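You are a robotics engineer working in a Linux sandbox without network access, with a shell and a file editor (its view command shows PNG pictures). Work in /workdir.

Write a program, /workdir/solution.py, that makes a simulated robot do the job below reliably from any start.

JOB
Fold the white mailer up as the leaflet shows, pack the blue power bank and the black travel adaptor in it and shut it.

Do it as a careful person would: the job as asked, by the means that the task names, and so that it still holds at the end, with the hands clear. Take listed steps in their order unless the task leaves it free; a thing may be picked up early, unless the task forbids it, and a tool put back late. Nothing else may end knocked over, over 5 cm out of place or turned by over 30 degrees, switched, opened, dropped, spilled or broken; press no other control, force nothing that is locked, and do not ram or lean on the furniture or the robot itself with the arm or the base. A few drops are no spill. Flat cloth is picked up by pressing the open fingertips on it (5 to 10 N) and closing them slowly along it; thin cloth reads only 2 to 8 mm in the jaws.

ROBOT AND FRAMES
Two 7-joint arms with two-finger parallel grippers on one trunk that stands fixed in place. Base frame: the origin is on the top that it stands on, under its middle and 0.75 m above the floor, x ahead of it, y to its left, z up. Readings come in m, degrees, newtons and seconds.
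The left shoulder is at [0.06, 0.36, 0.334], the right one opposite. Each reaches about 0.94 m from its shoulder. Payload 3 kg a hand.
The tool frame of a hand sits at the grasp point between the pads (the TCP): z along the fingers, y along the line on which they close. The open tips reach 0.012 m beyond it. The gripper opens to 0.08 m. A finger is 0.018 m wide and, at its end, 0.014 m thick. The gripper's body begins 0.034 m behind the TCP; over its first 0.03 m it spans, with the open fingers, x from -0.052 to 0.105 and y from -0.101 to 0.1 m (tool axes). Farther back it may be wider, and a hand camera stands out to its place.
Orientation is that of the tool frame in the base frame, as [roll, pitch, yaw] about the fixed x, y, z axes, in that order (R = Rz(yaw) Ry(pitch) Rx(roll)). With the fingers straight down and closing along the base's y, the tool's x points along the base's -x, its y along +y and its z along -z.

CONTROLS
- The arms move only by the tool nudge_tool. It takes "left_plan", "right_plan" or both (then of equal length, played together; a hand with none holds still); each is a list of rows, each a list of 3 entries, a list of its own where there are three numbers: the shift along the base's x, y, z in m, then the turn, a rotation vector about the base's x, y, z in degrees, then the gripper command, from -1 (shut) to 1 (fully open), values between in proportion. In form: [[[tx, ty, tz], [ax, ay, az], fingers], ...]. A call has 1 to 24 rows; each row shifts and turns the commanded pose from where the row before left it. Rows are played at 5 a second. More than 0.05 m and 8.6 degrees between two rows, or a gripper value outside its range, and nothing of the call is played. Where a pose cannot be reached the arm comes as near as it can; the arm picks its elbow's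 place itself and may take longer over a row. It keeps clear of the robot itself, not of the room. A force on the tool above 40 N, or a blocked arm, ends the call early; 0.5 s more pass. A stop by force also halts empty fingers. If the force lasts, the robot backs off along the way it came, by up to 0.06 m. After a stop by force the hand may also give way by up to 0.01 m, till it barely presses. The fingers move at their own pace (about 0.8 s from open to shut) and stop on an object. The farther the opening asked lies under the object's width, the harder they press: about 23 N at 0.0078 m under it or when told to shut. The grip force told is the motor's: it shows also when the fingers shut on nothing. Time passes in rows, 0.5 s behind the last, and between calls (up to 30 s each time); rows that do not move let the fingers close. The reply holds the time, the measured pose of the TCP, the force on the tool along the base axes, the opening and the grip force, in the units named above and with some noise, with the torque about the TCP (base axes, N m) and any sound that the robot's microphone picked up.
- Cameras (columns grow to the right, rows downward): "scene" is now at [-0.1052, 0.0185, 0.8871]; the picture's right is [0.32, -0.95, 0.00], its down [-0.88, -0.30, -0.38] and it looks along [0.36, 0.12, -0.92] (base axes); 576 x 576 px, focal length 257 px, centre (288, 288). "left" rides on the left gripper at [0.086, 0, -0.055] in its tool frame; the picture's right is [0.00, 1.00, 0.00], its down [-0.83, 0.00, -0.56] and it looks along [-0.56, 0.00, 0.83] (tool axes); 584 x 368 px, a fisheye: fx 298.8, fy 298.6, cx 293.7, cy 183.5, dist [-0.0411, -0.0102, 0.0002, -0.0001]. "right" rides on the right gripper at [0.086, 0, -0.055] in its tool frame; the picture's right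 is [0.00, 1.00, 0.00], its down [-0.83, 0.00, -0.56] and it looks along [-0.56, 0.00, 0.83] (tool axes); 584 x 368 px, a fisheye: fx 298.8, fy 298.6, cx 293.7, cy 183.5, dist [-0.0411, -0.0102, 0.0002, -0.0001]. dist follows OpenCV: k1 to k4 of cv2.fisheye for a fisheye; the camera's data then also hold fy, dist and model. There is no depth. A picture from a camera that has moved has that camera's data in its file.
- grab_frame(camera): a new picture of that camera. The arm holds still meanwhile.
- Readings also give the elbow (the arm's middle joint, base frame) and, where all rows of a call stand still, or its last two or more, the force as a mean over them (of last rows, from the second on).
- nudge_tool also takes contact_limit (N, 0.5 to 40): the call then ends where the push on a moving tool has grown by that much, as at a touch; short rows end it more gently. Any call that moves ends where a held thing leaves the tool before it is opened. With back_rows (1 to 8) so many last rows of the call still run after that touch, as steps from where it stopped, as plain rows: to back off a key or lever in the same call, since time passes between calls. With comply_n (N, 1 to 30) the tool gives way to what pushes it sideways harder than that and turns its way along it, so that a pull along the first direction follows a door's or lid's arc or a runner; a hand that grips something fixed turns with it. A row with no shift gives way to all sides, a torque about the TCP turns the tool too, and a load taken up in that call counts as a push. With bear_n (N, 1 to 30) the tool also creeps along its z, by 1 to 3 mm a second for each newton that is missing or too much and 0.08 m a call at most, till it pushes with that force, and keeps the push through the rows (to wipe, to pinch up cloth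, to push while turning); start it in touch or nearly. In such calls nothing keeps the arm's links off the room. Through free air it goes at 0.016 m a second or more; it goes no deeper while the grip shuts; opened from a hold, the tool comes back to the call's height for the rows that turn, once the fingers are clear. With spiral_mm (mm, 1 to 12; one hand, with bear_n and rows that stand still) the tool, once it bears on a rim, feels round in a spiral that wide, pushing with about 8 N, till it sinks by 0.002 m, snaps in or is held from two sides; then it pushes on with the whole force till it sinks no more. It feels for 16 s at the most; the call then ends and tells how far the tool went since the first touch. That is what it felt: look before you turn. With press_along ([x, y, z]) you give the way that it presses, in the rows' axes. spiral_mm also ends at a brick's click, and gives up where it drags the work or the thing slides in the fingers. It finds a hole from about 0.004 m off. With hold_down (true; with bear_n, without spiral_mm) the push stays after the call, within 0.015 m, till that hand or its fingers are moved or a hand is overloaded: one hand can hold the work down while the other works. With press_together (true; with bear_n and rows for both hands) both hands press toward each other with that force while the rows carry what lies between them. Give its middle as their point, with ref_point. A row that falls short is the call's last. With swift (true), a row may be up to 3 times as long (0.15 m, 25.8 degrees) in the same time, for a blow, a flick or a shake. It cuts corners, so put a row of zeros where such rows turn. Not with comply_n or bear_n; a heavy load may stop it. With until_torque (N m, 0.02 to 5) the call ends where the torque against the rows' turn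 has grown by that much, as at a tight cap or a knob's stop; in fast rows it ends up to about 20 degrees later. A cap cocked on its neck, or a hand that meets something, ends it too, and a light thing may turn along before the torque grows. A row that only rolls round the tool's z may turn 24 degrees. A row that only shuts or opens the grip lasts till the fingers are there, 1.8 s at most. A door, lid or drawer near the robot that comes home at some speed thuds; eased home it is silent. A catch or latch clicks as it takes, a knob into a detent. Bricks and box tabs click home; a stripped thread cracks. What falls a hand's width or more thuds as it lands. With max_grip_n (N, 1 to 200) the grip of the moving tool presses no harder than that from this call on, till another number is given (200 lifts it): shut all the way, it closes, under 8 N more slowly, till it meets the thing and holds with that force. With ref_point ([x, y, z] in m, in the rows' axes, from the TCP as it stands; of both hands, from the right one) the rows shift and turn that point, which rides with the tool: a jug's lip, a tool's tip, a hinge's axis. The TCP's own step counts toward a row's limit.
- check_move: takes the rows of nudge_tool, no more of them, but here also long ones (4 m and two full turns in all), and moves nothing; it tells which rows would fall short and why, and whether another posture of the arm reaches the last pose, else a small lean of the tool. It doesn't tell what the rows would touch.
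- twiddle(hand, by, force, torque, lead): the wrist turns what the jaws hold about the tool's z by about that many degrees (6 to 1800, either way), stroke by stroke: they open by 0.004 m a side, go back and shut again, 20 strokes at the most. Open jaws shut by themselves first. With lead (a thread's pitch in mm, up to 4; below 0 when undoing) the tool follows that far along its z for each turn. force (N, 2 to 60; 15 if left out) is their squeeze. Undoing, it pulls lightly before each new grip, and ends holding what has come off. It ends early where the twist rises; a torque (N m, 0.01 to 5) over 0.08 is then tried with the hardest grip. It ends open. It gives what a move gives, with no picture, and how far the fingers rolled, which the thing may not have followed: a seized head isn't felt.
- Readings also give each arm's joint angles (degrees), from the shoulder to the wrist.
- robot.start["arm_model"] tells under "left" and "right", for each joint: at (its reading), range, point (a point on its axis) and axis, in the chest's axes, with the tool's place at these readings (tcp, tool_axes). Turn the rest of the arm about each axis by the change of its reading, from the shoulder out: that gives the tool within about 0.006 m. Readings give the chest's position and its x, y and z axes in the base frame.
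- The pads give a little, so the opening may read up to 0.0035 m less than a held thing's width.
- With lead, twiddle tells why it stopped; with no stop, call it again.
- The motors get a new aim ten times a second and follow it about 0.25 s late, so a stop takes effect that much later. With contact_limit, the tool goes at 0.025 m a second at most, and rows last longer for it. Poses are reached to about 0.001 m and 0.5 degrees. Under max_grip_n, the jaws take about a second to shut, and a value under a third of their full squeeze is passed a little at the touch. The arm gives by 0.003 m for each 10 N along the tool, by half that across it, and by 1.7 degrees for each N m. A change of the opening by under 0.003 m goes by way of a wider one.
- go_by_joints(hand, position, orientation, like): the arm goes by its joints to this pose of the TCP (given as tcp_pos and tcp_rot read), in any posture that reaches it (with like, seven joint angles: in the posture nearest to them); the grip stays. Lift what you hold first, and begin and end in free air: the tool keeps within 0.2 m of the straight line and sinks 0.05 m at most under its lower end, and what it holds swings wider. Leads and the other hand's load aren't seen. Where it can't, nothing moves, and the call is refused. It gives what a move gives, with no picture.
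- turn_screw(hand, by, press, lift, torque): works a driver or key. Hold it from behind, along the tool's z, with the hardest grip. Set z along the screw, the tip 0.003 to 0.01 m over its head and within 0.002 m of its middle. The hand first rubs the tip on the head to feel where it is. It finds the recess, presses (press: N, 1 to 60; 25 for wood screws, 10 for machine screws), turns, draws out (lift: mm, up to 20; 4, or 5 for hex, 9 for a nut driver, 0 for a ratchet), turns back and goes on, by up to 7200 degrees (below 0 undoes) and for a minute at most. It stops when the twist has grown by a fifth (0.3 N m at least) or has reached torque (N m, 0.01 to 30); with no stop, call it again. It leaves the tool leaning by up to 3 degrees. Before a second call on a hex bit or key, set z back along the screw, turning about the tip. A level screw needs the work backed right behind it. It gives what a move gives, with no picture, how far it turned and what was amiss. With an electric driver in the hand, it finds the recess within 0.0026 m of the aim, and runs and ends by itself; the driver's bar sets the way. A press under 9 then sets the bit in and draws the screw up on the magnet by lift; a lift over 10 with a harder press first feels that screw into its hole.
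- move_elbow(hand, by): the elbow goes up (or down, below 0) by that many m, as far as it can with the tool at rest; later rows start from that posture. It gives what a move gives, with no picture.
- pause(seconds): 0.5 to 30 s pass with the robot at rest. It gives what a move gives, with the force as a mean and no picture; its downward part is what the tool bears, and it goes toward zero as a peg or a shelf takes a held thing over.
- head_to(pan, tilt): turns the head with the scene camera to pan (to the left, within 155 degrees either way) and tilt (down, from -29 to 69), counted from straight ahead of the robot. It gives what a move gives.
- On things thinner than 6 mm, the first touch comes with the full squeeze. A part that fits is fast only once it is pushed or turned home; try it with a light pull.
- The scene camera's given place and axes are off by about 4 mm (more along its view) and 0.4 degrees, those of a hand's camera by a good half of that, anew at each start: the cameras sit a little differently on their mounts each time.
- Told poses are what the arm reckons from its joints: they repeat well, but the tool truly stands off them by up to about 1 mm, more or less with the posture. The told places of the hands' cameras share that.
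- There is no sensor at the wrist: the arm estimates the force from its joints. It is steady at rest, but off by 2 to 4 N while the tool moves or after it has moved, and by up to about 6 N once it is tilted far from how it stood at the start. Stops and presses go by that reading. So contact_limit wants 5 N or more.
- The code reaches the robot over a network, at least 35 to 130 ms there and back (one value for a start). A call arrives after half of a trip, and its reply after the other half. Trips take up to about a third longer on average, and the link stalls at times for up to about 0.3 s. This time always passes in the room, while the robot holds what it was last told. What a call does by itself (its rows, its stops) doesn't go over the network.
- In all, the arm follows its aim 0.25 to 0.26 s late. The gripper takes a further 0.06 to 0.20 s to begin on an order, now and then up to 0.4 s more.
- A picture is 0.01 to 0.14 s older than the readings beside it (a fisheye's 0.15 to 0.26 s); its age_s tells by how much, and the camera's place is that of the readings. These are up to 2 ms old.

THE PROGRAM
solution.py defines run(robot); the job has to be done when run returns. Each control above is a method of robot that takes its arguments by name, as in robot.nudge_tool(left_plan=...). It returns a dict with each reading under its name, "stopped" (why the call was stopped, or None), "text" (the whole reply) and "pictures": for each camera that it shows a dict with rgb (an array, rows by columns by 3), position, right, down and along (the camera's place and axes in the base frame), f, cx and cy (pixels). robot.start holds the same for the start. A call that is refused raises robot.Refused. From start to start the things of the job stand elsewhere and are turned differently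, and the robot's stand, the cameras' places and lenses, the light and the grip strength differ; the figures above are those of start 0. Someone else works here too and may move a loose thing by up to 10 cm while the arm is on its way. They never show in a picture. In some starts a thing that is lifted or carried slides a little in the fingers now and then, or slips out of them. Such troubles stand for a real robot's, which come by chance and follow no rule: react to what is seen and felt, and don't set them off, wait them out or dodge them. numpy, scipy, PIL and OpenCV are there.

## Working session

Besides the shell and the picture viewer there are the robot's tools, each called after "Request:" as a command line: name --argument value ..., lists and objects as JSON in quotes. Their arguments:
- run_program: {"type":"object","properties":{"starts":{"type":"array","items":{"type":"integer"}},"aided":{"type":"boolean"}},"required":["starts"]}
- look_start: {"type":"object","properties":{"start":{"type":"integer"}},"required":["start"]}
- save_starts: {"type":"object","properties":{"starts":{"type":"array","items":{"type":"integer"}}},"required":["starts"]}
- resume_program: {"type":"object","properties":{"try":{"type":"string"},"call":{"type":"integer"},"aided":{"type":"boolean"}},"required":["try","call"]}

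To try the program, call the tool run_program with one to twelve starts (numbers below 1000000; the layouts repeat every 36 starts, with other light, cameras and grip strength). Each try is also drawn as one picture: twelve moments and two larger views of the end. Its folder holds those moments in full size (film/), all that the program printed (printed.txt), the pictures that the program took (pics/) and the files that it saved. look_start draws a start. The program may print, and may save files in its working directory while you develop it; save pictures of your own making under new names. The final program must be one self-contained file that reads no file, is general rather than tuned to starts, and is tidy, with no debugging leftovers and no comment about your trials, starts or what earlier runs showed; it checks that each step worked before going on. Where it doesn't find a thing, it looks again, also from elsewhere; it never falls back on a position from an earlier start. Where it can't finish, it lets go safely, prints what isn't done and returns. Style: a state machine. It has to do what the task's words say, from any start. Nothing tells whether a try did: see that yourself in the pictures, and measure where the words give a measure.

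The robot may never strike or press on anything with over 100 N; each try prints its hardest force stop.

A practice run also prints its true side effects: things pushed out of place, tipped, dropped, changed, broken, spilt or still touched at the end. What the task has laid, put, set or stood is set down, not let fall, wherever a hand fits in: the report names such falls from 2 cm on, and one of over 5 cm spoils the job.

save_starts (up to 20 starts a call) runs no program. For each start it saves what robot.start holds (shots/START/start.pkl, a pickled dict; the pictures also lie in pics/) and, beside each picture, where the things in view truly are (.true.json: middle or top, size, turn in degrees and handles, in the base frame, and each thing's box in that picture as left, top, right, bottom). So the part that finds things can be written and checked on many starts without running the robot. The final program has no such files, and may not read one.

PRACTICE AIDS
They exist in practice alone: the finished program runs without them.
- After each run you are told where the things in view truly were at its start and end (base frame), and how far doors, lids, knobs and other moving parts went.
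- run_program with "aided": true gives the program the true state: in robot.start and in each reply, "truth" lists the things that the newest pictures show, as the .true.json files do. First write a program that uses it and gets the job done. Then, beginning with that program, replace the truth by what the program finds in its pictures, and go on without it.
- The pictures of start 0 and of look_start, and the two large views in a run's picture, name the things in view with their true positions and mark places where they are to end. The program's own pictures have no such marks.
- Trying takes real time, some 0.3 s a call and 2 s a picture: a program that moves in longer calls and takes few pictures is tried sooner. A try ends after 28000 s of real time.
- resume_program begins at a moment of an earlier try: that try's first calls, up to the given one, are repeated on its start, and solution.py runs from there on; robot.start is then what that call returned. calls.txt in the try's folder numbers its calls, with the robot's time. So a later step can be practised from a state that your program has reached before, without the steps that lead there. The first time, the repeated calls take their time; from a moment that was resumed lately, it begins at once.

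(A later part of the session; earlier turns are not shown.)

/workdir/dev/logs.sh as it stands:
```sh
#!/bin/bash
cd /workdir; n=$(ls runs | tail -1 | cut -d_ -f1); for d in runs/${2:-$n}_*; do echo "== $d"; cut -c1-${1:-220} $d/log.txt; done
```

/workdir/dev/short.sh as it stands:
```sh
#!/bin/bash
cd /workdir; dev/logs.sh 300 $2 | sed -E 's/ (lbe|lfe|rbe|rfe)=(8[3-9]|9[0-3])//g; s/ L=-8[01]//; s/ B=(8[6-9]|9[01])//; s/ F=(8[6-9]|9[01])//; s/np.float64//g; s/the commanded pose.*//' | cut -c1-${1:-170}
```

```bash
cd /workdir; cat dev/src/c_blank.py dev/src/f_items.py dev/src/g_slide.py
```

```text
# ---------------------------------------------------------------------------- the blank and the room

# The mailer's frame: X along the front wall, Y from the middle of the bottom toward the lid.
CARD = 0.003
HALF_OUTLINE = np.array([
    (0.012, -0.134), (0.090, -0.134), (0.090, -0.132), (0.121, -0.130), (0.146, -0.116), (0.146, -0.0628),
    (0.166, -0.0628), (0.166, -0.0588), (0.243, -0.056), (0.243, 0.056), (0.166, 0.0588), (0.166, 0.0628),
    (0.146, 0.0628), (0.146, 0.116), (0.121, 0.130), (0.090, 0.132), (0.082, 0.137), (0.093, 0.138), (0.105, 0.144),
    (0.121, 0.157), (0.133, 0.170), (0.145, 0.187), (0.145, 0.224), (0.082, 0.246), (0.082, 0.253), (0.0765, 0.253),
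    (0.0765, 0.298), (0.071, 0.312), (0.057, 0.318)])
OUTLINE = np.vstack([HALF_OUTLINE, HALF_OUTLINE[::-1] * (-1, 1)])
MIDDLE = vec(0, 0.061)


class Place(namedtuple("Place", "x y yaw")):
    """Where a thing lies on the table."""

    def at(self, X=0.0, Y=0.0, z=0.0):
        return vec(self.x, self.y, z) + X * heading(self.yaw) + Y * heading(self.yaw + 90)

    def spread(self, points):
        return turned(points, self.yaw) + (self.x, self.y)

    def moved(self, shift):
        return Place(self.x + shift[0], self.y + shift[1], self.yaw)


class Room:
    """A map of the table: its bounds and what else lies on it."""

    CELL = 0.01
    CORNER = vec(-0.6, -1.0)
    SHAPE = (150, 210)

    def __init__(self, table, clutter):
        self.table = table
        self.clutter = clutter
        self.update([])

    @classmethod
    def cells(cls):
        return np.stack(np.indices(cls.SHAPE), -1) * cls.CELL + cls.CORNER

    def update(self, outlines):
        taken = self.clutter.astype(np.uint8)
        for outline in outlines:
            cv2.fillPoly(taken, [np.round((outline - self.CORNER) / self.CELL)[:, ::-1].astype(np.int32)], 1)
        self.free = self.CELL * (cv2.distanceTransform(1 - taken, cv2.DIST_L2, 5).clip(0, 100)
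                                 - cv2.distanceTransform(taken, cv2.DIST_L2, 5))

    def distance(self, points):
        """From points to the nearest thing on the table."""
        index = np.clip(np.round((points[..., :2] - self.CORNER) / self.CELL), 0, np.array(self.SHAPE) - 1).astype(int)
        return self.free[index[..., 0], index[..., 1]]

    def inside(self, points):
        """From points to the table's edge; below 0 beyond it."""
        x0, x1, y0, y1 = self.table
        x, y = points[..., 0], points[..., 1]
        return np.minimum(np.minimum(x - x0, x1 - x), np.minimum(y - y0, y1 - y))


# ---------------------------------------------------------------------------- planning how the flat blank slides

GYRATION = 0.15
PUSH_LENGTHS = vec(0.008, 0.016, 0.026, 0.04, 0.06, 0.08, 0.105, 0.13, 0.16, 0.19, 0.22, 0.25)
RIM = OUTLINE[[3, 4, 8, 9, 21, 22, 27, 28]]
RIM = np.vstack([RIM, RIM * (-1, 1), [(0, -0.134), (0, 0.318), (0.243, 0), (-0.243, 0)]]) - MIDDLE
Pushes = namedtuple("Pushes", "way turn shift tip")


def edge_pushes():
    """For seats of a fingertip round the blank and lengths of a push: how the blank and the tip move."""
    seats = []
    for a, b, count in (((0.035, -0.134), (0.095, -0.134), 3), ((0.146, -0.101), (0.146, -0.095), 1),
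                        ((0.185, -0.058), (0.22, -0.057), 2), ((0.243, -0.035), (0.243, 0.035), 3),
                        ((0.22, 0.057), (0.185, 0.058), 2), ((0.146, 0.095), (0.146, 0.101), 1),
                        ((0.145, 0.205), (0.145, 0.21), 1), ((0.125, 0.231), (0.115, 0.2345), 1),
                        ((0.0765, 0.285), (0.0765, 0.29), 1), ((0.04, 0.318), (0.0, 0.318), 2)):
        inward = heading(bearing(np.subtract(b, a)) + 90)[:2]
        seats += [(point - 0.012 * inward, inward, (-14, 0, 14)) for point in np.linspace(a, b, count)]
    for point, way, spread in (((0.158, -0.075), 135, 50), ((0.158, 0.075), -135, 50), ((0.127, 0.143), -174, 50),
                               ((0.089, 0.256), -145, 40)):
        seats.append((vec(*point), heading(way)[:2], np.linspace(-spread, spread, 5)))
    seats += [(point * (-1, 1), way * (-1, 1), slants) for point, way, slants in seats if point[0] > 1e-6]
    seat, way, force = np.array([(point - MIDDLE, way, turned(way, slant))
                                 for point, way, slants in seats for slant in slants]).transpose(1, 0, 2)
    spin = (seat[:, 0] * force[:, 1] - seat[:, 1] * force[:, 0]) / GYRATION ** 2
    spin[np.abs(spin) < 1e-3] = 1e-3
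    speed = np.linalg.norm(force + spin[:, None] * turned(seat, 90), axis=1)
    turn = np.degrees((spin / speed)[:, None] * PUSH_LENGTHS)
    pole = (turned(force, 90) / spin[:, None])[:, None]
    shift = pole - turned(pole, turn)
    tip = np.concatenate([(seat - 0.03 * way)[:, None], seat[:, None], shift + turned(seat[:, None], turn)], 1)
    return Pushes(way, turn, shift, tip)


PUSHES = edge_pushes()


def within_reach(hand, points, room):
    """Where an upright hand can work on the table."""
    radius = np.linalg.norm(points - FOOT[hand][:2], axis=-1)
    x, outward = points[..., 0], points[..., 1] * SIDE[hand]
    return ((radius > 0.32) & (radius < 0.72) & (x > np.where(outward > 0.15, 0.2, 0.15)) & (outward > -0.16)
            & (outward < 0.62) & (room.distance(points) > 0.035))


def plan_slide(place, goal, room):
    """The first move of a cheap series of pushes on the edge, which turn, and drags, which shift.

    Gives (None, shift, None) for a drag and (hand, path of the fingertip, bearing of its way in) for a push.
    """
    def middle(p):
        return np.r_[p.spread(MIDDLE), p.yaw]

    def risk(states):
        rim = states[:, None, :2] + turned(RIM[None], states[:, 2:])
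        hit = np.maximum(0.02 - room.distance(rim).min(1), 0)
        overhang = np.maximum(-room.inside(rim).min(1) - 0.08, 0)
        return (hit / 0.015) ** 2 + (overhang / 0.04) ** 2

    start, end = middle(place), middle(goal)
    if abs(wrap(start[2] - end[2])) < 2:
        return None, end[:2] - start[:2], None
    spots = np.array([(x, y) for x in np.arange(0.11, 0.26, 0.035) for y in np.arange(-0.16, 0.17, 0.08)] + [end[:2]])
    states, cost, first = start[None], np.zeros(1), None
    best_cost, best_move = math.inf, None
    for _ in range(8):
        tips = states[:, None, None, :2] + turned(PUSHES.tip[None], states[:, 2][:, None, None])
        left, right = (np.logical_and.accumulate(within_reach(hand, tips, room), 2)[:, :, 2:] for hand in HANDS)
        i, j, k = np.nonzero(left | right)
        pushed = np.c_[states[i, :2] + turned(PUSHES.shift[j, k], states[i, 2]), states[i, 2] + PUSHES.turn[j, k]]
        risks = np.zeros(left.shape)
        risks[i, j, k] = risk(pushed)
        push_cost = cost[i] + 1 + np.maximum.accumulate(risks, 2)[i, j, k] + 0.6 * (PUSH_LENGTHS[k] / 0.25) ** 2
        use_right = right[i, j, k] & (~left[i, j, k] | (tips[i, j, 1, 1] + tips[i, j, k + 2, 1] > 0))
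        m, n = np.indices((len(states), len(spots))).reshape(2, -1)
        dragged = np.c_[spots[n], states[m, 2]]
        way = np.linalg.norm((dragged - states[m])[:, :2], axis=1)
        drag_cost = (cost[m] + 0.7 + way / 0.1 + np.maximum(risk(dragged), risk((dragged + states[m]) / 2))
                     + 10 * (way < 0.02))
        first = np.vstack([np.c_[j, k, use_right], np.c_[n, n * 0 - 1, n * 0]]) if first is None else first[np.r_[i, m]]
        states, cost = np.vstack([pushed, dragged]), np.r_[push_cost, drag_cost]
        askew = np.abs(wrap(states[:, 2] - end[2]))
        remainder = np.linalg.norm((states - end)[:, :2], axis=1) / 0.1
        total = cost + remainder + np.where(askew < 3.4, askew / 3.4, 50 + askew / 3)
        if total.min() < best_cost:
            best_cost, best_move = total.min(), first[total.argmin()]
        order = np.argsort(cost + 0.7 * remainder + askew / 17)[:3000]
        distinct = np.unique(np.round(states[order] / (0.03, 0.04, 11.5)).astype(int), axis=0, return_index=True)[1]
        keep = order[np.sort(distinct)[:30]]
        states, cost, first = states[keep], cost[keep], first[keep]
        if cost.min() + 1 > best_cost:
            break
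    j, k, hand = best_move
    if k < 0:
        return None, spots[j] - start[:2], None
    return HANDS[hand], start[:2] + turned(PUSHES.tip[j, :k + 3], place.yaw), bearing(PUSHES.way[j]) + place.yaw


# ---------------------------------------------------------------------------- handling the two items

Item = namedtuple("Item", "name width length height")
BANK = Item("blue power bank", 0.054, 0.1, 0.022)
ADAPTOR = Item("black travel adaptor", 0.05, 0.056, 0.026)
Grasp = namedtuple("Grasp", "hand R across")


def footprint(item, place):
    return place.spread(np.array([(-1, -1), (1, -1), (1, 1), (-1, 1)]) * (item.width / 2, item.length / 2))


class Handler:
    """Picks the items up and sets them down."""

    def __init__(self, rig, eyes):
        self.rig, self.eyes = rig, eyes

    def choose_grasp(self, item, place):
        options = []
        for hand in HANDS:
            radius = np.linalg.norm(place.at() - FOOT[hand])
            for turn in (90, 270) if item.length > 0.06 else (0, 90, 180, 270):
                across = item.width if turn % 180 else item.length
                for skew in (0, -15, 15):
                    for lean in (0, 14, 28, 40):
                        yaw = place.yaw + turn + skew
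                        if radius < 0.75:
                            options.append((lean + 1.5 * abs(skew) + 25 * (radius > 0.45) + 100 * across,
                                            Grasp(hand, attitude(yaw, lean, yaw), across)))
        for _, grasp in sorted(options, key=lambda option: option[0]):
            pose = tip_over(place.at(), 0.004, grasp.R)
            if all(self.rig.ease(grasp.hand, shifted(pose, rise * UP)) > 0.3 for rise in (0, 0.08)):
                return grasp
        return None

    def draw_out(self, item, place):
        """Drags an item that no grasp reaches away from the nearer arm's foot, by a fingertip on its top."""
        hand = min(HANDS, key=lambda name: np.linalg.norm(place.at() - FOOT[name]))
        outward = bearing(place.at() - FOOT[hand])
        way = 0.07 * heading(outward * 0.4)
        for hand in (hand, OTHER[hand]):
            for lean in (25, 35, 45):
                for toward in (outward, outward * 0.7, outward * 0.4, 0):
                    start = tip_over(place.at(), item.height, attitude(toward, lean, toward))
                    if all(self.rig.ease(hand, shifted(start, shift)) > 0.3 for shift in (0, way, 0.08 * UP)):
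                        self.rig.reach(hand, start, opening=0)
                        self.rig.by(hand, -0.0025 * UP, step=0.002)
                        self.rig.by(hand, way, step=0.005)
                        self.rig.by(hand, 0.08 * UP)
                        return
        raise Trouble("the %s is out of reach" % item.name)

    def pick(self, item, depth):
        """Grips an item with the fingertips that far below its top and lifts it; gives the grasp and its place."""
        rig = self.rig
        for _ in range(6):
            rig.rest(*HANDS)
            place = self.eyes.item(item)
            grasp = self.choose_grasp(item, place)
            if grasp is None:
                self.draw_out(item, place)
                continue
            hand = grasp.hand
            rig.opening[hand] = OPEN
            rig.swing({hand: tip_over(place.at(), item.height + 0.06, grasp.R)})
            seen = self.eyes.item_near(item, place, hand)
            if seen is None or np.linalg.norm(seen.at() - place.at()) > 0.02 or abs(seen.yaw - place.yaw) > 12:
                continue
            R = about(UP, seen.yaw - place.yaw) @ grasp.R
            rig.move({hand: tip_over(seen.at(), item.height + 0.01, R)})
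            if rig.move({hand: tip_over(seen.at(), item.height - depth, R)}, step=0.005, contact_limit=8):
                rig.grip(hand, 0)
                if self.holds(grasp) and rig.by(hand, 0.045 * UP, step=0.015) and self.holds(grasp):
                    return grasp._replace(R=R), seen
                rig.move({hand: tip_over(seen.at(), item.height - depth, R)}, step=0.01, contact_limit=8)
                rig.grip(hand, OPEN)
            rig.by(hand, 0.06 * UP)
        raise Trouble("the %s could not be picked up" % item.name)

    def holds(self, grasp):
        return abs(self.rig.gap(grasp.hand) - grasp.across + 0.001) < 0.006

    def parking_pose(self, grasp, height):
        """The nearest free spot at the side of the table that the hand reaches with ease."""
        room, hand = self.eyes.room, grasp.hand
        spots = Room.cells()[::2, ::2].reshape(-1, 2)
        radius = np.linalg.norm(spots - FOOT[hand][:2], axis=1)
        margin = np.minimum(room.distance(spots) - 0.02, room.inside(spots))
        cost = (np.abs(radius - 0.38) + 4 * np.maximum(0.09 - margin, 0)
                + 2 * np.maximum(0.52 - spots[:, 1] * SIDE[hand], 0))
        cost[(margin < 0.055) | (radius < 0.32) | (spots[:, 0] < 0.1)] = math.inf
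        for i in np.argsort(cost)[:30]:
            pose = tip_over(spots[i], height, attitude(0))
            lean = math.degrees(math.acos(min(1, -grasp.R[2, 2])))
            yaw = bearing(pose.p - FOOT[hand])
            pose = tip_over(spots[i], height, attitude(yaw, lean, yaw))
            if cost[i] < math.inf and self.rig.ease(hand, pose) > 0.3:
                return pose
        raise Trouble("there is no room to put an item aside")

    def put_aside(self, item, blank):
        rig = self.rig
        grasp, _ = self.pick(item, item.height - 0.004)
        others = [footprint(other, self.eyes.places[other]) for other in (BANK, ADAPTOR) if other != item]
        self.eyes.room.update(others + [blank.spread(OUTLINE)])
        pose = self.parking_pose(grasp, 0.004)
        rig.swing({grasp.hand: shifted(pose, 0.045 * UP)})
        if self.holds(grasp):
            rig.move({grasp.hand: shifted(pose, 0.012 * UP)}, step=0.015)
            rig.move({grasp.hand: shifted(pose, -0.001 * UP)}, step=0.003, contact_limit=7)
        rig.grip(grasp.hand, OPEN)
        rig.by(grasp.hand, 0.07 * UP)


# ---------------------------------------------------------------------------- sliding the mailer

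class Slider:
    """Shifts and turns the mailer on the table with a shut hand."""

    def __init__(self, rig, eyes):
        self.rig, self.eyes = rig, eyes

    def push(self, hand, path, way_in):
        rig = self.rig
        ends = (path[0], path[len(path) // 2], path[-1])
        turn = wrap(bearing(path[-1] - path[-2]) - bearing(path[2] - path[1])) if len(path) > 3 else 0

        def poses(yaw, points, height):
            return [tip_over(point, height, attitude(yaw + turn * share))
                    for point, share in zip(points, np.linspace(0, 1, len(points)))]

        def comfort(yaw):
            return min(rig.ease(hand, pose) for pose in poses(yaw, ends, 0)) - abs(wrap(yaw)) / 1000

        yaw = max((way_in + quarter for quarter in (0, 90, 180, 270)), key=comfort)
        rig.rest(OTHER[hand])
        rig.reach(hand, poses(yaw, ends, 0.0008)[0], opening=0, slow=0.006)
        rig.move({hand: poses(yaw, path, 0.0008)}, step=0.009)
        away = path[-2] - path[-1]
        rig.move({hand: [shifted(rig.aim[hand], np.r_[0.004 * away / np.linalg.norm(away), rise])
                         for rise in (0.003, 0.07)]})

    def drag_pose(self, spots, shift):
        """The first of the spots that a hand, on a corner of its fingertip, can take along the shift."""
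        best = (-math.inf, None, None)
        for rank, spot in enumerate(spots):
            for hand in sorted(HANDS, key=lambda name: (spot[1] + shift[1] / 2) * SIDE[name]):
                outward = bearing(spot + shift / 2 - FOOT[hand])
                for toward in (outward / 2, 0, outward):
                    pose = tip_over(spot, CARD, attitude(toward + 30 * SIDE[hand], 22, toward))
                    ease = min(self.rig.ease(hand, shifted(pose, move)) for move in (0, shift))
                    best = max(best, (min(ease, 0.5) - 0.01 * rank, hand, pose), key=lambda option: option[0])
                    if ease >= 0.5:
                        return hand, pose
        if best[0] < 0:
            raise Trouble("no hand reaches the mailer")
        return best[1:]

    def drag(self, spots, shift):
        rig = self.rig
        shift = vec(shift[0], shift[1], 0)
        shift *= min(1.25, 0.16 / np.linalg.norm(shift))
        hand, pose = self.drag_pose(spots, shift)
        rig.rest(OTHER[hand])
        rig.reach(hand, pose, opening=0)
        if rig.by(hand, -0.003 * UP, step=0.002):
            rig.by(hand, shift, step=0.004)
        rig.by(hand, 0.07 * UP)

    def slide_flat(self, goal):
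        room = self.eyes.room
        for _ in range(30):
            self.rig.rest(*HANDS)
            place = self.eyes.blank()
            if abs(place.x - goal.x) < 0.008 and abs(place.y - goal.y) < 0.015 and abs(wrap(place.yaw - goal.yaw)) < 3.4:
                return place
            room.update([footprint(item, self.eyes.places[item]) for item in (BANK, ADAPTOR)])
            hand, path, way_in = plan_slide(place, goal, room)
            if hand:
                self.push(hand, path, way_in)
                continue
            offsets = np.array([(X, Y) for X in np.arange(-0.2, 0.21, 0.025) for Y in np.arange(-0.105, 0.29, 0.025)])
            offsets = offsets[[cv2.pointPolygonTest(OUTLINE.astype(np.float32), (X, Y), True) > 0.02 for X, Y in offsets]]
            spots = place.spread(offsets)
            arm = spots - place.spread(MIDDLE)
            aside = np.abs(arm[:, 0] * path[1] - arm[:, 1] * path[0]) / np.linalg.norm(path)
            usable = np.all([(room.inside(points) > 0.02) & (points[:, 0] > 0.125) for points in (spots, spots + path)], 0)
            order = np.argsort(3 * aside + np.linalg.norm(arm, axis=1) + 10 * ~usable)[:12]
            self.drag([np.r_[spot, 0] for spot in spots[order]], path)
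        raise Trouble("the blank did not come to its place")
```

```bash
cd /workdir; ls runs | sed -n '29,45p' | tr '\n' ' '; for r in 031 032 033 034 035 036 037 038 039 040 041 042; do echo; echo "$r: $(grep -c . runs/${r}_start9/calls.txt) calls; first logged: $(head -c 100 runs/${r}_start9/log.txt | head -1)"; done 2>/dev/null | grep -v '^$'; sed -n '/^def experiment/,$p' runs/037_start9/solution.py | tail -30; dev/short.sh 200 037
```

```text
026_start9 027_start9 028_start9 029_start9 030_start9 031_start9 032_start9 033_start9 034_start9 035_start9 036_start9 037_start9 038_start9 039_start9 040_start9 041_start9 042_start9 031: 91 calls; first logged: Place(x=np.float64(0.06028079785992224), y=np.float64(0.0008940681492077295), yaw=-91.122450832563)
032: 107 calls; first logged: Place(x=np.float64(0.12127155081927823), y=np.float64(-0.0028699147256211277), yaw=-90.9389378878631
033: 105 calls; first logged: [[-0.      1.     -0.    ]
034: 121 calls; first logged: Place(x=np.float64(0.12127155081927823), y=np.float64(-0.0028699147256211277), yaw=-90.9389378878631
035: 134 calls; first logged: [1] deep t=195 | l [112,55,15] F[-2,5,21] g40 | r [218,-82,83] F[4,-4,5] g3 | box 149,-1,-90 B=137 L
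036: 123 calls; first logged: [1] deep t=196 | l [112,55,15] F[-2,7,24] g40 | r [220,-82,82] F[0,-7,9] g3 | box 149,-1,-90 B=136 L
037: 185 calls; first logged: [1] slid t=222 | r [449,-117,101] F[1,1,0] g3 | box 304,-35,-90 B=73 L=-73 T=93 lw=87 rw=90
038: 205 calls; first logged: [1] start t=348 | l [420,360,262] F[0,1,-1] g70 q[-9,-28,10,158,6,50,-4] | r [420,-360,260] F[0,1,0]
039: 217 calls; first logged:    [1] move_elbow  right hand out of reach, approached as far as the arm can: row 1
040: 164 calls; first logged: Place(x=0.307, y=-0.036, yaw=-89.0)
041: 144 calls; first logged: Place(x=0.307, y=-0.036, yaw=-89.0)
042: 230 calls; first logged: Place(x=0.307, y=-0.036, yaw=-89.0)
def experiment(robot):
    rig = DevRig(robot)
    def pin(box, beta, short=0.0005): return Pose(on_lid(box, beta, 0, 0.062, 0.030, 0.082, short), attitude(box.yaw + 90))
    rig.must({'right': pin(Place(0.305, -0.035, -90), 73, 0)}, step=0.012); rig.say('slid', 'r')
    rig.grip('right', 0.03); rig.by('right', 0.1 * UP); rig.rest('right'); rig.look(); rig.say('look', '')
    front_wall(rig)
    rig.rest(*HANDS); rig.look(); rig.say('look', '')
    box = fine_box(rig)
    hold = tip_over(box.at(-0.135, 0.0), CARD, attitude(box.yaw + 90))
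    rig.opening['left'] = 0.06
    rig.swing({'left': shifted(hold, 0.1 * UP)}); rig.must({'left': shifted(hold, 0.004 * UP)}, step=0.02); rig.by('left', -0.007 * UP, step=0.002)
    rig.by('left', vec(0.307 - box.x, -box.y, 0), step=0.005); rig.say('carried', 'l'); rig.by('left', 0.12 * UP); rig.rest('left')
    ears(rig); rig.look(); rig.say('look', '')
== runs/037_start9
[1] slid t=222 | r [449,-117,101] F[1,1,0] g3 | box 304,-35,-90 B=73 L=-73 T=93 lw=87 rw=90
[5] look t=226 | box 304,-35,-90 lw=87 rw=89
Place(x=0.304, y=-0.035, yaw=-90.0)
[6] over t=231 | l [345,80,117] F[-1,2,0] g70 q[41,1,3,158,-8,18,-128] | r [151,-59,113] F[1,0,1] g0 q[58,-10,18,171,9,19,-22] | box 304,-35,-90 B=70 L=-74 T=93 lw=87 rw=89
[8] hold t=235 | l [346,80,16] F[-3,5,15] g70 | box 304,-35,-90 B=70 L=-74 T=93 lw=87
[9] pushed t=236 | l [346,80,16] F[-1,3,14] g70 | r [158,-60,12] F[-4,0,0] g0 | box 305,-35,-90 B=69 L=-74 T=93 lw=87
[10] lift t=239 | r [177,-61,61] F[-2,0,-2] g0 | box 307,-36,-89 B=69 F=41 L=-74 T=93 lw=87
[11] rest t=241 | r [151,-60,24] F[2,0,0] g0 | box 307,-36,-89 B=69 F=15 L=-74 T=93 lw=87
[12] 100 t=244 | r [235,-60,73] F[-2,1,0] g0 | box 308,-36,-89 B=69 F=93 L=-74 lw=87
[13] 120 t=245 | r [256,-59,68] F[0,1,2] g0 | box 308,-36,-89 B=69 F=114 L=-74 lw=87
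[14] 130 t=246 | r [264,-59,62] F[-1,0,1] g0 | box 308,-36,-89 B=69 F=124 L=-74 lw=87
[15] 136 t=247 | r [269,-60,58] F[-1,1,3] g0 | box 308,-36,-89 B=69 F=130 L=-74 lw=87
[16] 140 t=248 | r [272,-60,56] F[0,1,4] g0 | box 308,-36,-89 B=69 F=134 L=-74 lw=87
[17] held t=253 | r [272,-60,56] F[0,1,4] g0 | box 308,-36,-89 B=69 F=134 L=-74 lw=87
[18] back t=255 | r [201,-60,69] F[1,0,1] g0 | box 308,-36,-89 B=69 F=78 L=-74 lw=87
[20] 120 t=259 | r [255,-59,67] F[0,0,2] g0 | box 308,-36,-89 B=69 F=114 L=-74 lw=87
[21] 130 t=260 | r [264,-58,62] F[0,1,2] g0 | box 308,-36,-89 B=69 F=124 L=-74 lw=87
[22] 136 t=261 | r [269,-59,58] F[-1,1,2] g0 | box 308,-36,-89 B=69 F=130 L=-74 lw=87
[23] 140 t=262 | r [271,-59,55] F[0,0,3] g0 | box 308,-36,-89 B=69 F=134 L=-74 lw=87
[24] held t=266 | r [271,-59,55] F[0,0,2] g0 | box 308,-36,-89 B=69 F=134 L=-74 lw=87
[25] back t=269 | r [201,-58,69] F[1,0,1] g0 | box 308,-36,-89 B=69 F=79 L=-74 lw=87
[28] look t=275 | box 307,-36,-89 lw=87 rw=88
[32] carried t=282 | l [305,135,15] F[-1,0,5] g60 | box 306,-21,-90 B=68 F=79 L=-76 T=93 lw=87
Place(x=0.306, y=-0.021, yaw=-90.0)
[38] hold t=292 | l [302,159,15] F[-2,0,10] g70 q[39,18,-4,166,-19,-4,-36] | box 305,-21,-90 B=68 F=79 L=-76 lw=87
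[42] pinched t=299 | r [244,-154,61] F[0,0,0] g3 | box 306,-21,-90 B=68 lw=87
[43] 90 t=302 | r [287,-110,61] F[2,-1,0] g3 | box 306,-21,-90 B=68 rw=88
[44] top t=304 | r [266,-73,63] F[5,-8,7] g4 q[-85,-10,147,162,29,11,-207] | box 306,-20,-90 B=68 L=-76 rfe=148
[46] back t=311 | r [287,-112,62] F[2,0,0] g3 | box 305,-20,-90 B=68 rw=88
[48] free t=314 | box 305,-20,-90 B=68 F=79 lw=87 rw=88
[53] pinched t=327 | r [368,-155,61] F[1,-1,-1] g3 | box 305,-20,-90 L=-90 rw=88
[54] 90 t=330 | r [323,-111,61] F[0,-1,4] g3 | box 306,-21,-90 F=79 rw=81
[55] top t=333 | r [346,-73,62] F[-2,-3,5] g3 q[74,14,-24,153,24,15,89] | box 306,-21,-90 F=79 L=-89 rbe=148 rw=76
[57] back t=340 | r [323,-112,62] F[1,-1,4] g3 | box 306,-21,-90 F=79 rw=76
[59] free t=342 | box 306,-21,-90 B=74 F=79 L=-87 rw=76
Place(x=0.306, y=-0.021, yaw=-90.0)
[66] hold t=355 | r [301,-201,15] F[-1,-1,15] g70 q[-65,-37,124,161,96,31,-122] | box 306,-21,-90 B=74 F=79 L=-87 T=93 rw=76
[70] pinched t=363 | l [244,114,62] F[-1,5,4] g3 | box 306,-21,-90 B=74 rw=76
[71] 90 t=366 | l [289,69,62] F[1,2,0] g3 | box 306,-21,-90 B=73 lw=87
   [72] nudge_tool  left hand out of reach, approached as far as the arm can: row 5 (row 5: the arm would meet the other arm; short by 0.004 m and 5.0 degrees)
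[72] top t=368 | l [285,50,63] F[3,0,1] g3 q[9,14,37,156,-37,14,-124] | box 306,-21,-90 B=73 lfe=115 lw=87
   [74] nudge_tool  left hand out of reach, approached as far as the arm can: row 1 (row 1: the arm would meet the other arm; short by 0.006 m and 7.0 degrees)
Traceback (most recent call last):
  File "solution.py", line 747, in run
    try: experiment(robot)
         ~~~~~~~~~~^^^^^^^
  File "solution.py", line 841, in experiment
    ears(rig); rig.look(); rig.say('look', '')
    ~~~~^^^^^
  File "solution.py", line 827, in ears
    for sy in (-1, 1): ear(rig, box, hand, sy)
                       ~~~^^^^^^^^^^^^^^^^^^^^
  File "solution.py", line 818, in ear
    rig.must({hand: [fork(e) for e in np.linspace(top, 88, 9)]}); rig.say('back', hand[0])
    ~~~~~~~~^^^^^^^^^^^^^^^^^^^^^^^^^^^^^^^^^^^^^^^^^^^^^^^^^^^^
  File "solution.py", line 243, in must
    raise Trouble("a move was stopped or fell short")
<run_path>.Trouble: a move was stopped or fell short
```

```bash
cd /workdir; cat dev/x3.py dev/x4.py; sed -n '/^def experiment/,$p' runs/034_start9/solution.py;  sed -n '/^def experiment/,$p' runs/042_start9/solution.py; dev/short.sh 170 031; dev/short.sh 170 034; dev/short.sh 170 035 | head -12
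```

```text
def experiment(robot):
    rig = DevRig(robot)
    rig.opening.update(left=0.08, right=0)
    R = attitude(-90, 50, 90)
    log(R, rig.ease('left', Pose(vec(0.50, 0.06, 0.17), R)))
    rig.swing({'left': Pose(vec(0.50, 0.06, 0.17), R)})
    for name, yaw in (('a', 0), ('b', 90), ('c', 180)):
        rig.swing({'right': Pose(vec(0.50, -0.10, 0.115), attitude(yaw))})
        rig.look('left'); rig.say(name); log(rig.pose('right'))
    rig.swing({'right': Pose(vec(0.50, -0.06, 0.24), attitude(90))})
    rig.look('left'); log(rig.pose('right'))
    rig.swing({'right': Pose(vec(0.50, -0.10, 0.115), attitude(90))})
    rig.grip('right', 0.08); rig.call('pause', seconds=0.5); rig.look('left'); log(rig.pose('right'))
def crank(box, beta, lam, s, d, X):
    """point of the lid: s along it from the L hinge, d off it"""
    b, l = math.radians(beta), math.radians(lam)
    Y = 0.0615 + 0.0725 * math.cos(b) + s * math.cos(l) - d * math.sin(l)
    z = 0.0015 + 0.0725 * math.sin(b) + s * math.sin(l) + d * math.cos(l)
    return box.at(X, Y, z)
def experiment(robot):
    rig = DevRig(robot); rig.look()
    box = fine_box(rig); log(box)
    hold = tip_over(box.at(-0.06, 0.01), CARD, attitude(box.yaw + 90, 8, -90))
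    R0 = attitude(box.yaw + 90)
    s, d = 0.062, 0.030
    def pin(beta, lam): return Pose(crank(box, beta, lam, s, d, 0.082), about(heading(box.yaw), lam) @ R0)
    rig.opening.update(left=0.0, right=0.03)
    log(rig.ease('left', hold), rig.ease('right', pin(0, 0)), rig.ease('right', pin(90, 0)))
    rig.swing({'left': shifted(hold, 0.08 * UP), 'right': shifted(pin(0, 0), 0.08 * UP)}); rig.say('over', 'lrq')
    rig.must({'left': shifted(hold, 0.004 * UP), 'right': pin(0, 0)}, step=0.02)
    rig.must({'left': shifted(hold, -0.007 * UP)}, step=0.002); rig.say('hold')
    rig.grip('right', 0); rig.say('pinch'); log(rig.reading['right_grip_force'])
    last = 0
    for beta in (15, 30, 45, 60, 75, 90):
        ok = rig.move({'right': [pin(b, 0) for b in np.linspace(last, beta, 4)[1:]]}, wait=2); last = beta; rig.say('beta %d' % beta)
        if not ok: break
    rig.look('right'); rig.look()
    rig.call('pause', seconds=4); rig.say('held')
def experiment(robot):
    rig = DevRig(robot); rig.look()
    back_wall(rig)
    front_wall(rig)
    rig.rest(*HANDS); rig.look(); rig.say('look', '')
def experiment(robot):
    rig = DevRig(robot)
    carry(rig, 'right', Place(0.295, -0.04, -90))
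    ears(rig, 'left', 0.175)
    carry(rig, 'right', Place(0.295, 0.075, -90))
    ears(rig, 'right', 0.155)
    rig.look(); rig.say('look', '')
    box = fine_box(rig); log(box)
    def grab(gap, Y, z, yaw):
        rig.opening['left'] = gap; return tip_over(box.at(-0.092, Y), z, attitude(box.yaw + yaw))
    come(rig, 'left', grab(0.044, 0.004, 0.07, 6), 0.044, 0.012); rig.say('over', 'lq')
    for gap, Y, z, yaw in ((0.044, 0.004, 0.070, 6), (0.036, 0.003, 0.068, 9), (0.028, 0.002, 0.066, 12), (0.02, 0.001, 0.063, 15), (0.012, 0, 0.06, 18), (0.006, 0, 0.057, 18), (0.006, 0, 0.055, 18)):
        rig.must({'left': grab(gap, Y, z, yaw)}, step=0.002, wait=1); rig.say('grab', 'l')
    rig.look('left'); rig.look('right'); rig.look()
== runs/031_start9
Place(x=(0.06028079785992224), y=(0.0008940681492077295), yaw=-91.122450832563)
[2] over t=93 | l [182,66,85] F[1,1,-1] g40 q[65,-2,2,170,0,11,-5] | r [398,-47,83] F[3,0,0] g0 q[44,14,-2,145,1,21,-47] | box 61,1,-91 
[4] pushed t=96 | r [391,-47,12] F[2,0,0] g0 | box 58,2,-91 
[5] hold t=98 | l [182,65,15] F[-3,2,22] g40 | box 58,2,-91 
[6] lift t=100 | r [373,-47,58] F[7,-4,0] g0 | box 57,3,-92 T=42
[7] rest t=102 | r [394,-47,22] F[0,0,0] g0 | box 57,3,-92 T=16
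[8] 100 t=106 | r [317,-45,68] F[4,1,3] g0 | box 57,3,-92 T=97
[9] 110 t=107 | r [308,-45,66] F[4,-2,2] g0 | box 57,3,-92 T=107
[10] 120 t=108 | r [299,-45,62] F[2,0,5] g0 | box 57,3,-92 T=118
[11] 130 t=109 | r [291,-44,56] F[2,0,4] g0 | box 57,3,-92 T=128
[12] 140 t=110 | r [285,-44,50] F[2,0,4] g0 | box 57,3,-92 T=138
[13] 150 t=111 | r [279,-44,43] F[1,0,4] g0 | box 57,3,-92 T=148
[14] 160 t=112 | r [275,-44,34] F[1,0,4] g0 | box 57,3,-92 T=158
[15] held t=118 | r [275,-44,34] F[1,0,4] g0 | box 57,3,-92 T=158
[16] back t=121 | r [349,-46,63] F[1,-1,0] g0 | box 57,3,-92 T=93
[19] look t=125 | box 57,3,-92 T=93
Place(x=(0.0563277675489256), y=(0.002995731719523607), yaw=-91.78367963904432)
[27] dragged t=139 | box 124,-1,-91 T=93
Place(x=(0.12377149329903836), y=(-0.0008734267515626694), yaw=-90.9376839859907)
[28] over t=141 | l [333,163,83] F[1,1,0] g0 q[41,1,-5,167,-2,12,37] | r [326,-172,82] F[2,-1,0] g0 q[34,0,1,169,0,12,36] | box 124,-1,-91 T=93
[30] squeeze t=145 | l [333,153,12] F[1,5,4] g0 | r [327,-164,12] F[4,-6,6] g0 | box 124,-1,-91 T=93
[31] lift t=147 | l [333,138,56] F[-1,7,2] g0 | r [326,-148,55] F[-1,-8,3] g0 | box 123,0,-91 T=93 lw=42 rw=42
[32] rest t=149 | l [333,164,47] F[1,0,-1] g0 | r [326,-174,46] F[0,0,-1] g0 | box 122,0,-91 T=93 lw=16 rw=16
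[33] turned t=153 | l [333,153,21] F[1,2,1] g0 q[30,18,1,162,-25,0,-35] | r [326,-164,20] F[1,0,1] g0 q[28,17,-1,162,-38,0,-24] | box 122,0,-91 T=93 lw=16 rw=16
[34] 120 t=156 | l [331,62,58] F[-1,4,1] g0 q[29,14,15,154,-17,13,-31] | r [327,-72,57] F[2,-2,1] g0 q[22,14,20,155,-23,13,-25] | box 122,-3,-91 T=93 lw=118 rw=122
[35] 130 t=158 | l [331,57,51] F[0,2,2] g0 | r [328,-67,50] F[1,-1,1] g0 | box 122,-3,-91 T=93 lw=128 rw=132
[36] 140 t=159 | l [331,53,43] F[1,1,2] g0 | r [328,-63,42] F[2,-1,2] g0 | box 122,-3,-91 T=93 lw=140 rw=142
[37] 150 t=160 | l [332,51,36] F[1,0,2] g0 | r [328,-62,34] F[1,0,1] g0 | box 122,-3,-91 T=93 lw=149 rw=152
[38] held t=165 | l [332,51,36] F[1,0,2] g0 | r [328,-62,34] F[1,0,2] g0 | box 122,-3,-91 T=93 lw=149 rw=152
[39] back t=168 | l [332,108,59] F[0,1,1] g0 | r [326,-119,58] F[2,0,0] g0 | box 122,-3,-91 T=93 lw=87 rw=89
[42] look t=173 | box 122,-3,-91 T=93 lw=87 rw=89
== runs/034_start9
Place(x=(0.12127155081927823), y=(-0.0028699147256211277), yaw=-90.93893788786319)
[6] moved t=182 | r [346,-83,32] F[2,0,0] g3 | box 150,-1,-90 T=93 lw=87 rw=90
[8] over t=187 | l [112,55,105] F[0,0,0] g40 q[78,-8,3,172,2,16,79] | box 150,-1,-90 T=93 lw=87 rw=90
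[10] hold t=190 | l [112,55,15] F[-2,5,24] g40 | r [346,-83,32] F[2,1,0] g3 | box 150,-1,-90 T=93 lw=87 rw=90
[11] beta 30 t=192 | l [112,55,16] F[-2,7,25] g40 | r [338,-84,67] F[6,-4,-6] g3 | box 149,-1,-90 tilt(2, 0.004) B=20 F=2 L=-20 T=93 lw=87 rw=90
[12] beta 60 t=194 | l [112,55,16] F[-2,6,22] g40 | r [312,-84,94] F[8,-4,-2] g3 | box 149,-1,-90 B=55 L=-53 T=93 lw=87 rw=90
[13] beta 90 t=196 | l [112,55,16] F[-3,5,23] g40 | r [276,-84,106] F[6,-6,8] g3 | box 149,-1,-90 L=-85 T=93 lw=87 rw=90
[14] beta 120 t=198 | l [112,55,16] F[-2,4,23] g40 | r [239,-83,97] F[1,-7,12] g3 | box 149,-1,-90 B=117 L=-117 T=93 lw=87 rw=91
[15] beta 135 t=200 | l [112,55,16] F[-2,5,23] g40 | r [223,-83,84] F[-1,-4,8] g3 | box 149,-1,-90 B=133 L=-134 T=93 lw=87 rw=91
[16] beta 145 t=201 | l [112,55,16] F[-3,5,23] g40 | r [218,-83,78] F[7,-9,18] g3 | box 149,-1,-90 B=139 L=-140 T=93 lbe=-7 lw=87 rbe=-7 rw=91
   [17] nudge_tool stopped in row 2 (right hand): the force on the tool passed its limit at 43 N (the readings are from after the 
[17] beta 155 t=202 | l [112,55,16] F[1,2,1] g40 | r [218,-81,79] F[0,0,8] g3 | box 148,0,-90 B=137 L=-139 T=93 lbe=-5 lw=87 rbe=-5 rw=90
[18] held t=207 | l [112,55,16] F[0,1,0] g40 | r [218,-81,79] F[2,0,6] g3 | box 148,1,-90 B=137 L=-139 T=93 lbe=-5 lw=87 rbe=-5 rw=90
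   [19] nudge_tool stopped in row 2 (right hand): the force on the tool passed its limit at 40 N (the readings are from after the 
[19] back t=208 | l [112,55,16] F[0,0,-1] g40 | r [218,-80,79] F[2,-3,5] g3 | box 146,1,-90 B=137 L=-139 T=93 lbe=-5 lw=87 rbe=-5 rw=90
[20] up t=210 | l [112,55,122] F[0,1,-1] g40 | r [218,-80,79] F[2,0,4] g3 | box 147,2,-90 B=137 L=-139 T=93 lbe=-4 lw=87 rbe=-4 rw=90
   [21] nudge_tool stopped in row 4 (right hand): the force on the tool passed its limit at 40 N (the readings are from after the 
[23] slid t=218 | r [432,-96,103] F[0,0,0] g3 | box 286,-13,-91 tilt(2, 0.005) B=71 L=-75 T=93 lw=87 rw=89
[27] look t=222 | box 286,-12,-91 lw=87 rw=88
Place(x=0.286, y=-0.012, yaw=-91.0)
[28] over t=225 | l [284,168,105] F[0,1,1] g70 q[10,-12,39,174,27,17,-68] | r [136,-53,102] F[2,1,0] g0 q[56,-7,22,170,8,18,-17] | box 286,-12,-91 B=68 L=-76 lw=87
   [30] nudge_tool stopped in row 6 (left hand): the force on the tool passed its limit at 43 N (the readings are from after the  
Traceback (most recent call last):
  File "solution.py", line 747, in run
    try: experiment(robot)
         ~~~~~~~~~~^^^^^^^
  File "solution.py", line 818, in experiment
    front_wall(rig)
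    ~~~~~~~~~~^^^^^
  File "solution.py", line 802, in front_wall
    rig.must({other: shifted(hold, -0.008 * UP)}, step=0.002); rig.say('hold', other[0])
    ~~~~~~~~^^^^^^^^^^^^^^^^^^^^^^^^^^^^^^^^^^^^^^^^^^^^^^^^^
  File "solution.py", line 243, in must
    raise Trouble("a move was stopped or fell short")
<run_path>.Trouble: a move was stopped or fell short

== runs/035_start9
[1] deep t=195 | l [112,55,15] F[-2,5,21] g40 | r [218,-82,83] F[4,-4,5] g3 | box 149,-1,-90 B=137 L=-136 T=93 lbe=-4 lw=87 rbe=-4 rw=91
[2] held 3 t=199 | r [219,-82,83] F[5,-6,3] g3 | box 149,-1,-90 B=137 L=-135 T=93 lbe=-4 lw=87 rbe=-4 rw=91
[3] back t=202 | r [287,-82,102] F[1,0,-1] g3 | box 150,-1,-90 B=80 T=93 lw=87 rw=90
[5] free t=204 | box 150,-1,-90 B=66 T=93 lw=87 rw=89
[6] free 10 s t=215 | box 150,-1,-90 B=66 T=93 lw=87 rw=89
[9] deep t=221 | l [112,54,15] F[-1,4,20] g40 | r [219,-82,84] F[-1,-7,11] g3 | box 150,-1,-90 B=137 L=-135 T=93 lbe=-5 lw=87 rbe=-5 rw=91
[10] held 3 t=225 | r [219,-82,84] F[5,-4,1] g3 | box 150,-1,-90 B=137 L=-135 T=93 lbe=-6 lw=87 rbe=-6 rw=91
[11] back t=228 | r [286,-82,103] F[1,0,0] g3 | box 150,-1,-90 B=80 T=93 lw=87 rw=90
[13] free t=230 | box 150,-1,-90 B=69 T=93 lw=87 rw=89
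[14] free 10 s t=241 | box 150,-1,-90 B=69 T=93 lw=87 rw=89
[17] deep t=248 | l [112,54,16] F[-2,3,20] g40 | r [219,-83,82] F[2,-5,6] g3 | box 150,-1,-90 B=137 L=-136 T=93 lbe=-4 lw=87 rbe=-4 rw=91
```

```bash
cd /workdir; dev/short.sh 170 042 | head -30; dev/short.sh 190 058 | head -42
```

```text
== runs/042_start9
Place(x=0.307, y=-0.036, yaw=-89.0)
[6] pinched t=283 | r [246,-67,69] F[0,0,6] g3 q[56,6,2,165,-1,10,-33] | box 307,-37,-89 B=68 L=-75
[7] carried t=284 | r [234,-69,70] F[2,0,1] g3 q[57,5,2,166,-2,9,-30] | box 296,-41,-90 B=67 L=-76
Place(x=0.296, y=-0.041, yaw=-90.0)
[14] hold t=295 | r [336,-215,15] F[-2,-2,14] g0 q[28,17,0,168,0,-5,-62] | box 296,-41,-90 B=67 F=79 L=-76 T=93 rw=88
[16] over t=299 | l [222,91,97] F[1,1,1] g50 q[57,-5,2,171,0,14,-31] | box 296,-41,-90 F=79 rw=88
[19] pinched t=303 | l [234,91,63] F[-1,2,1] g3 q[55,5,1,169,-3,6,-31] | box 296,-41,-90 rw=88
[20] 90 t=306 | l [277,49,63] F[0,2,1] g3 q[37,10,15,158,-13,12,-115] | box 296,-41,-90 B=67
[21] top t=308 | l [255,12,64] F[4,3,3] g4 q[27,14,28,154,-26,15,-162] | box 296,-41,-90 B=67 lfe=147 rw=88
[23] back t=315 | l [277,50,63] F[1,-1,3] g3 | box 296,-41,-90 B=67
[25] free t=318 | box 296,-41,-90 B=67 F=79 rw=88
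[27] over t=322 | l [370,98,98] F[1,1,0] g50 q[38,6,2,155,0,19,-49] | box 296,-41,-90 B=67 lw=87
[30] pinched t=326 | l [358,98,63] F[0,0,0] g3 q[38,12,2,156,-2,12,-47] | box 296,-41,-90 lw=87
[31] 90 t=330 | l [309,49,63] F[-1,2,1] g3 q[68,12,-14,155,12,14,42] | box 296,-41,-90 F=79 lw=87
[32] top t=332 | l [335,5,63] F[-2,0,1] g3 q[80,19,-24,145,23,19,98] | box 296,-41,-90 F=79 L=-79 lbe=152 lw=78
[34] back t=339 | l [309,50,63] F[-2,2,5] g3 | box 296,-41,-90 F=79 lw=78
[36] free t=341 | box 296,-41,-90 B=70 lw=78 rw=88
Place(x=0.296, y=-0.041, yaw=-90.0)
[45] pinched t=357 | r [235,-71,69] F[0,-1,5] g3 q[57,5,2,166,-1,9,-30] | box 296,-42,-90 B=68
[46] carried t=360 | r [233,45,69] F[1,0,4] g2 q[62,15,4,148,-3,17,-21] | box 295,74,-90 B=67 L=-79
Place(x=0.295, y=0.074, yaw=-90.0)
[53] hold t=372 | l [335,229,15] F[-3,3,13] g0 q[26,17,-1,169,-1,-6,-64] | box 295,74,-90 B=67 F=79 L=-79 T=92 lw=78
[55] over t=376 | r [222,-59,98] F[1,1,1] g50 q[60,-2,2,166,0,15,-29] | box 295,74,-90 B=67 F=79 lw=78
[58] pinched t=380 | r [234,-58,62] F[1,0,1] g3 q[59,7,1,164,-1,8,-30] | box 295,74,-90 lw=78
[59] 90 t=383 | r [276,-16,63] F[0,-1,-1] g3 q[39,13,16,154,-15,14,-111] | box 295,74,-90 B=67
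[60] top t=386 | r [254,20,63] F[4,-6,4] g4 q[29,17,29,149,-28,18,-159] | box 296,74,-90 B=67 lw=78 rfe=147
[62] back t=393 | r [275,-17,63] F[0,0,0] g3 | box 295,74,-90 B=67
[64] free t=396 | box 295,74,-90 B=67 F=80 L=-79 lw=78
[66] over t=400 | r [368,-65,98] F[1,-1,0] g50 q[41,8,3,151,-1,21,-45] | box 295,74,-90 lw=78 rw=88
== runs/058_start9
[3] over t=322 | l [369,98,98] F[2,1,1] g50 q[38,6,2,155,0,19,-50] | box 296,-41,-90 B=67 lw=87
[6] pinched t=326 | l [358,98,62] F[0,1,0] g3 q[39,12,2,156,-1,12,-48] | box 296,-41,-90 lw=87
[7] 90 t=329 | l [307,49,63] F[0,1,0] g3 q[90,15,-33,158,5,5,53] | box 297,-41,-90 B=92 F=79 lw=87
[8] top t=332 | l [334,3,62] F[-2,3,1] g3 q[113,32,-51,140,23,31,107] | box 297,-41,-90 tilt(1, 0.002) F=79 L=-77 lbe=153 lw=87
[10] back t=338 | l [307,50,64] F[-3,2,5] g3 | box 295,-42,-89 F=79 lw=87
[12] free t=341 | box 295,-42,-89 B=70 lw=87 rw=88
[16] look t=350 | box 295,-42,-89 lw=87 rw=88
Place(x=0.295, y=-0.042, yaw=-89.0)
[22] pinched t=358 | r [234,-73,69] F[1,-1,1] g3 q[57,4,2,167,-1,9,-31] | box 296,-41,-89 B=67 L=-78
[23] carried t=361 | r [234,45,69] F[1,1,2] g3 q[63,15,4,148,-4,17,-21] | box 296,75,-90 B=67 L=-78
Place(x=0.296, y=0.075, yaw=-90.0)
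[30] hold t=372 | l [336,230,15] F[-3,2,14] g0 q[25,17,0,168,1,-6,-65] | box 296,75,-90 B=67 F=79 L=-78 T=92 lw=87
[32] over t=376 | r [222,-57,97] F[1,0,2] g50 q[60,-2,2,166,0,16,-28] | box 296,75,-90 B=67 F=79 lw=87
[35] pinched t=380 | r [234,-58,62] F[0,-1,1] g3 q[58,7,2,164,-2,8,-29] | box 296,75,-90 lw=87
[36] 90 t=384 | r [277,-15,63] F[0,-1,0] g3 q[39,13,16,154,-15,14,-111] | box 296,75,-90 B=67
[37] top t=387 | r [255,21,64] F[4,-3,4] g4 q[29,17,29,149,-28,18,-159] | box 296,75,-90 B=67 lw=87 rfe=148
[39] back t=394 | r [277,-16,63] F[1,1,0] g3 | box 296,75,-90 B=67
[41] free t=396 | box 296,75,-90 B=67 F=80 L=-78 lw=87
[43] over t=400 | r [370,-64,97] F[1,0,0] g50 q[42,8,2,151,-1,21,-46] | box 296,75,-90 lw=87 rw=88
[46] pinched t=405 | r [358,-64,63] F[2,-1,0] g3 q[42,14,2,152,-2,15,-44] | box 296,75,-90 rw=88
[47] 90 t=408 | r [307,-15,62] F[0,-1,0] g3 q[90,17,-30,154,5,7,56] | box 297,75,-90 B=92 F=80 rw=88
[48] top t=411 | r [334,30,63] F[1,-4,3] g3 q[112,35,-50,134,24,35,107] | box 296,75,-90 F=80 L=-79 rbe=153 rw=88
[50] back t=418 | r [307,-17,64] F[1,0,3] g3 | box 295,75,-90 F=80 rw=88
[52] free t=420 | box 295,75,-90 B=70 F=80 L=-79 lw=87 rw=88
[56] look t=428 | box 295,75,-90 L=-79 T=92 lw=87
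Place(x=0.295, y=0.075, yaw=-90.0)
[58] over t=432 | l [299,167,94] F[2,1,1] g43 q[38,-6,1,172,1,13,-46] | box 295,75,-90 B=70 F=80 L=-79 T=92 lw=87
[64] grab t=440 | l [296,166,75] F[1,1,15] g4 | box 297,74,-89 T=92 lw=87
Place(x=(0.29735736370336496), y=(0.07400274658839205), yaw=-89.11930157997068)
[67] over t=444 | r [302,-186,16] F[2,-1,1] g0 q[37,16,-1,170,-1,-6,-54] | box 297,74,-89 lw=87
   [68] nudge_tool stopped in row 5 (right hand): the force on the tool passed its limit at 40 N (the readings are from after the 
z0 -9.99999999999994e-05
   [71] nudge_tool stopped in row 9 (right hand): the force on the tool changed by as much as was asked; 
[72] touched t=451 | l [297,166,74] F[1,3,20] g4 | r [301,-179,12] F[1,-1,0] g0 | box 298,74,-89 lw=87
err 0.0012226759127367689
[73] pushed t=452 | l [297,166,74] F[1,3,19] g4 | r [302,-179,12] F[2,-7,2] g0 | box 297,74,-89 lw=87
[74] 19 t=455 | r [301,-153,90] F[1,0,-1] g0 q[36,-3,5,170,2,13,-52] | box 297,74,-89 lw=87
[76] held t=461 | r [300,-76,146] F[2,0,-1] g0 | box 297,74,-89 lw=87 rw=88
[77] rest t=466 | r [306,-191,53] F[2,0,0] g0 q[21,6,9,172,-15,2,44] | box 297,74,-89 lw=87
Traceback (most recent call last):
  File "solution.py", line 755, in run
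```

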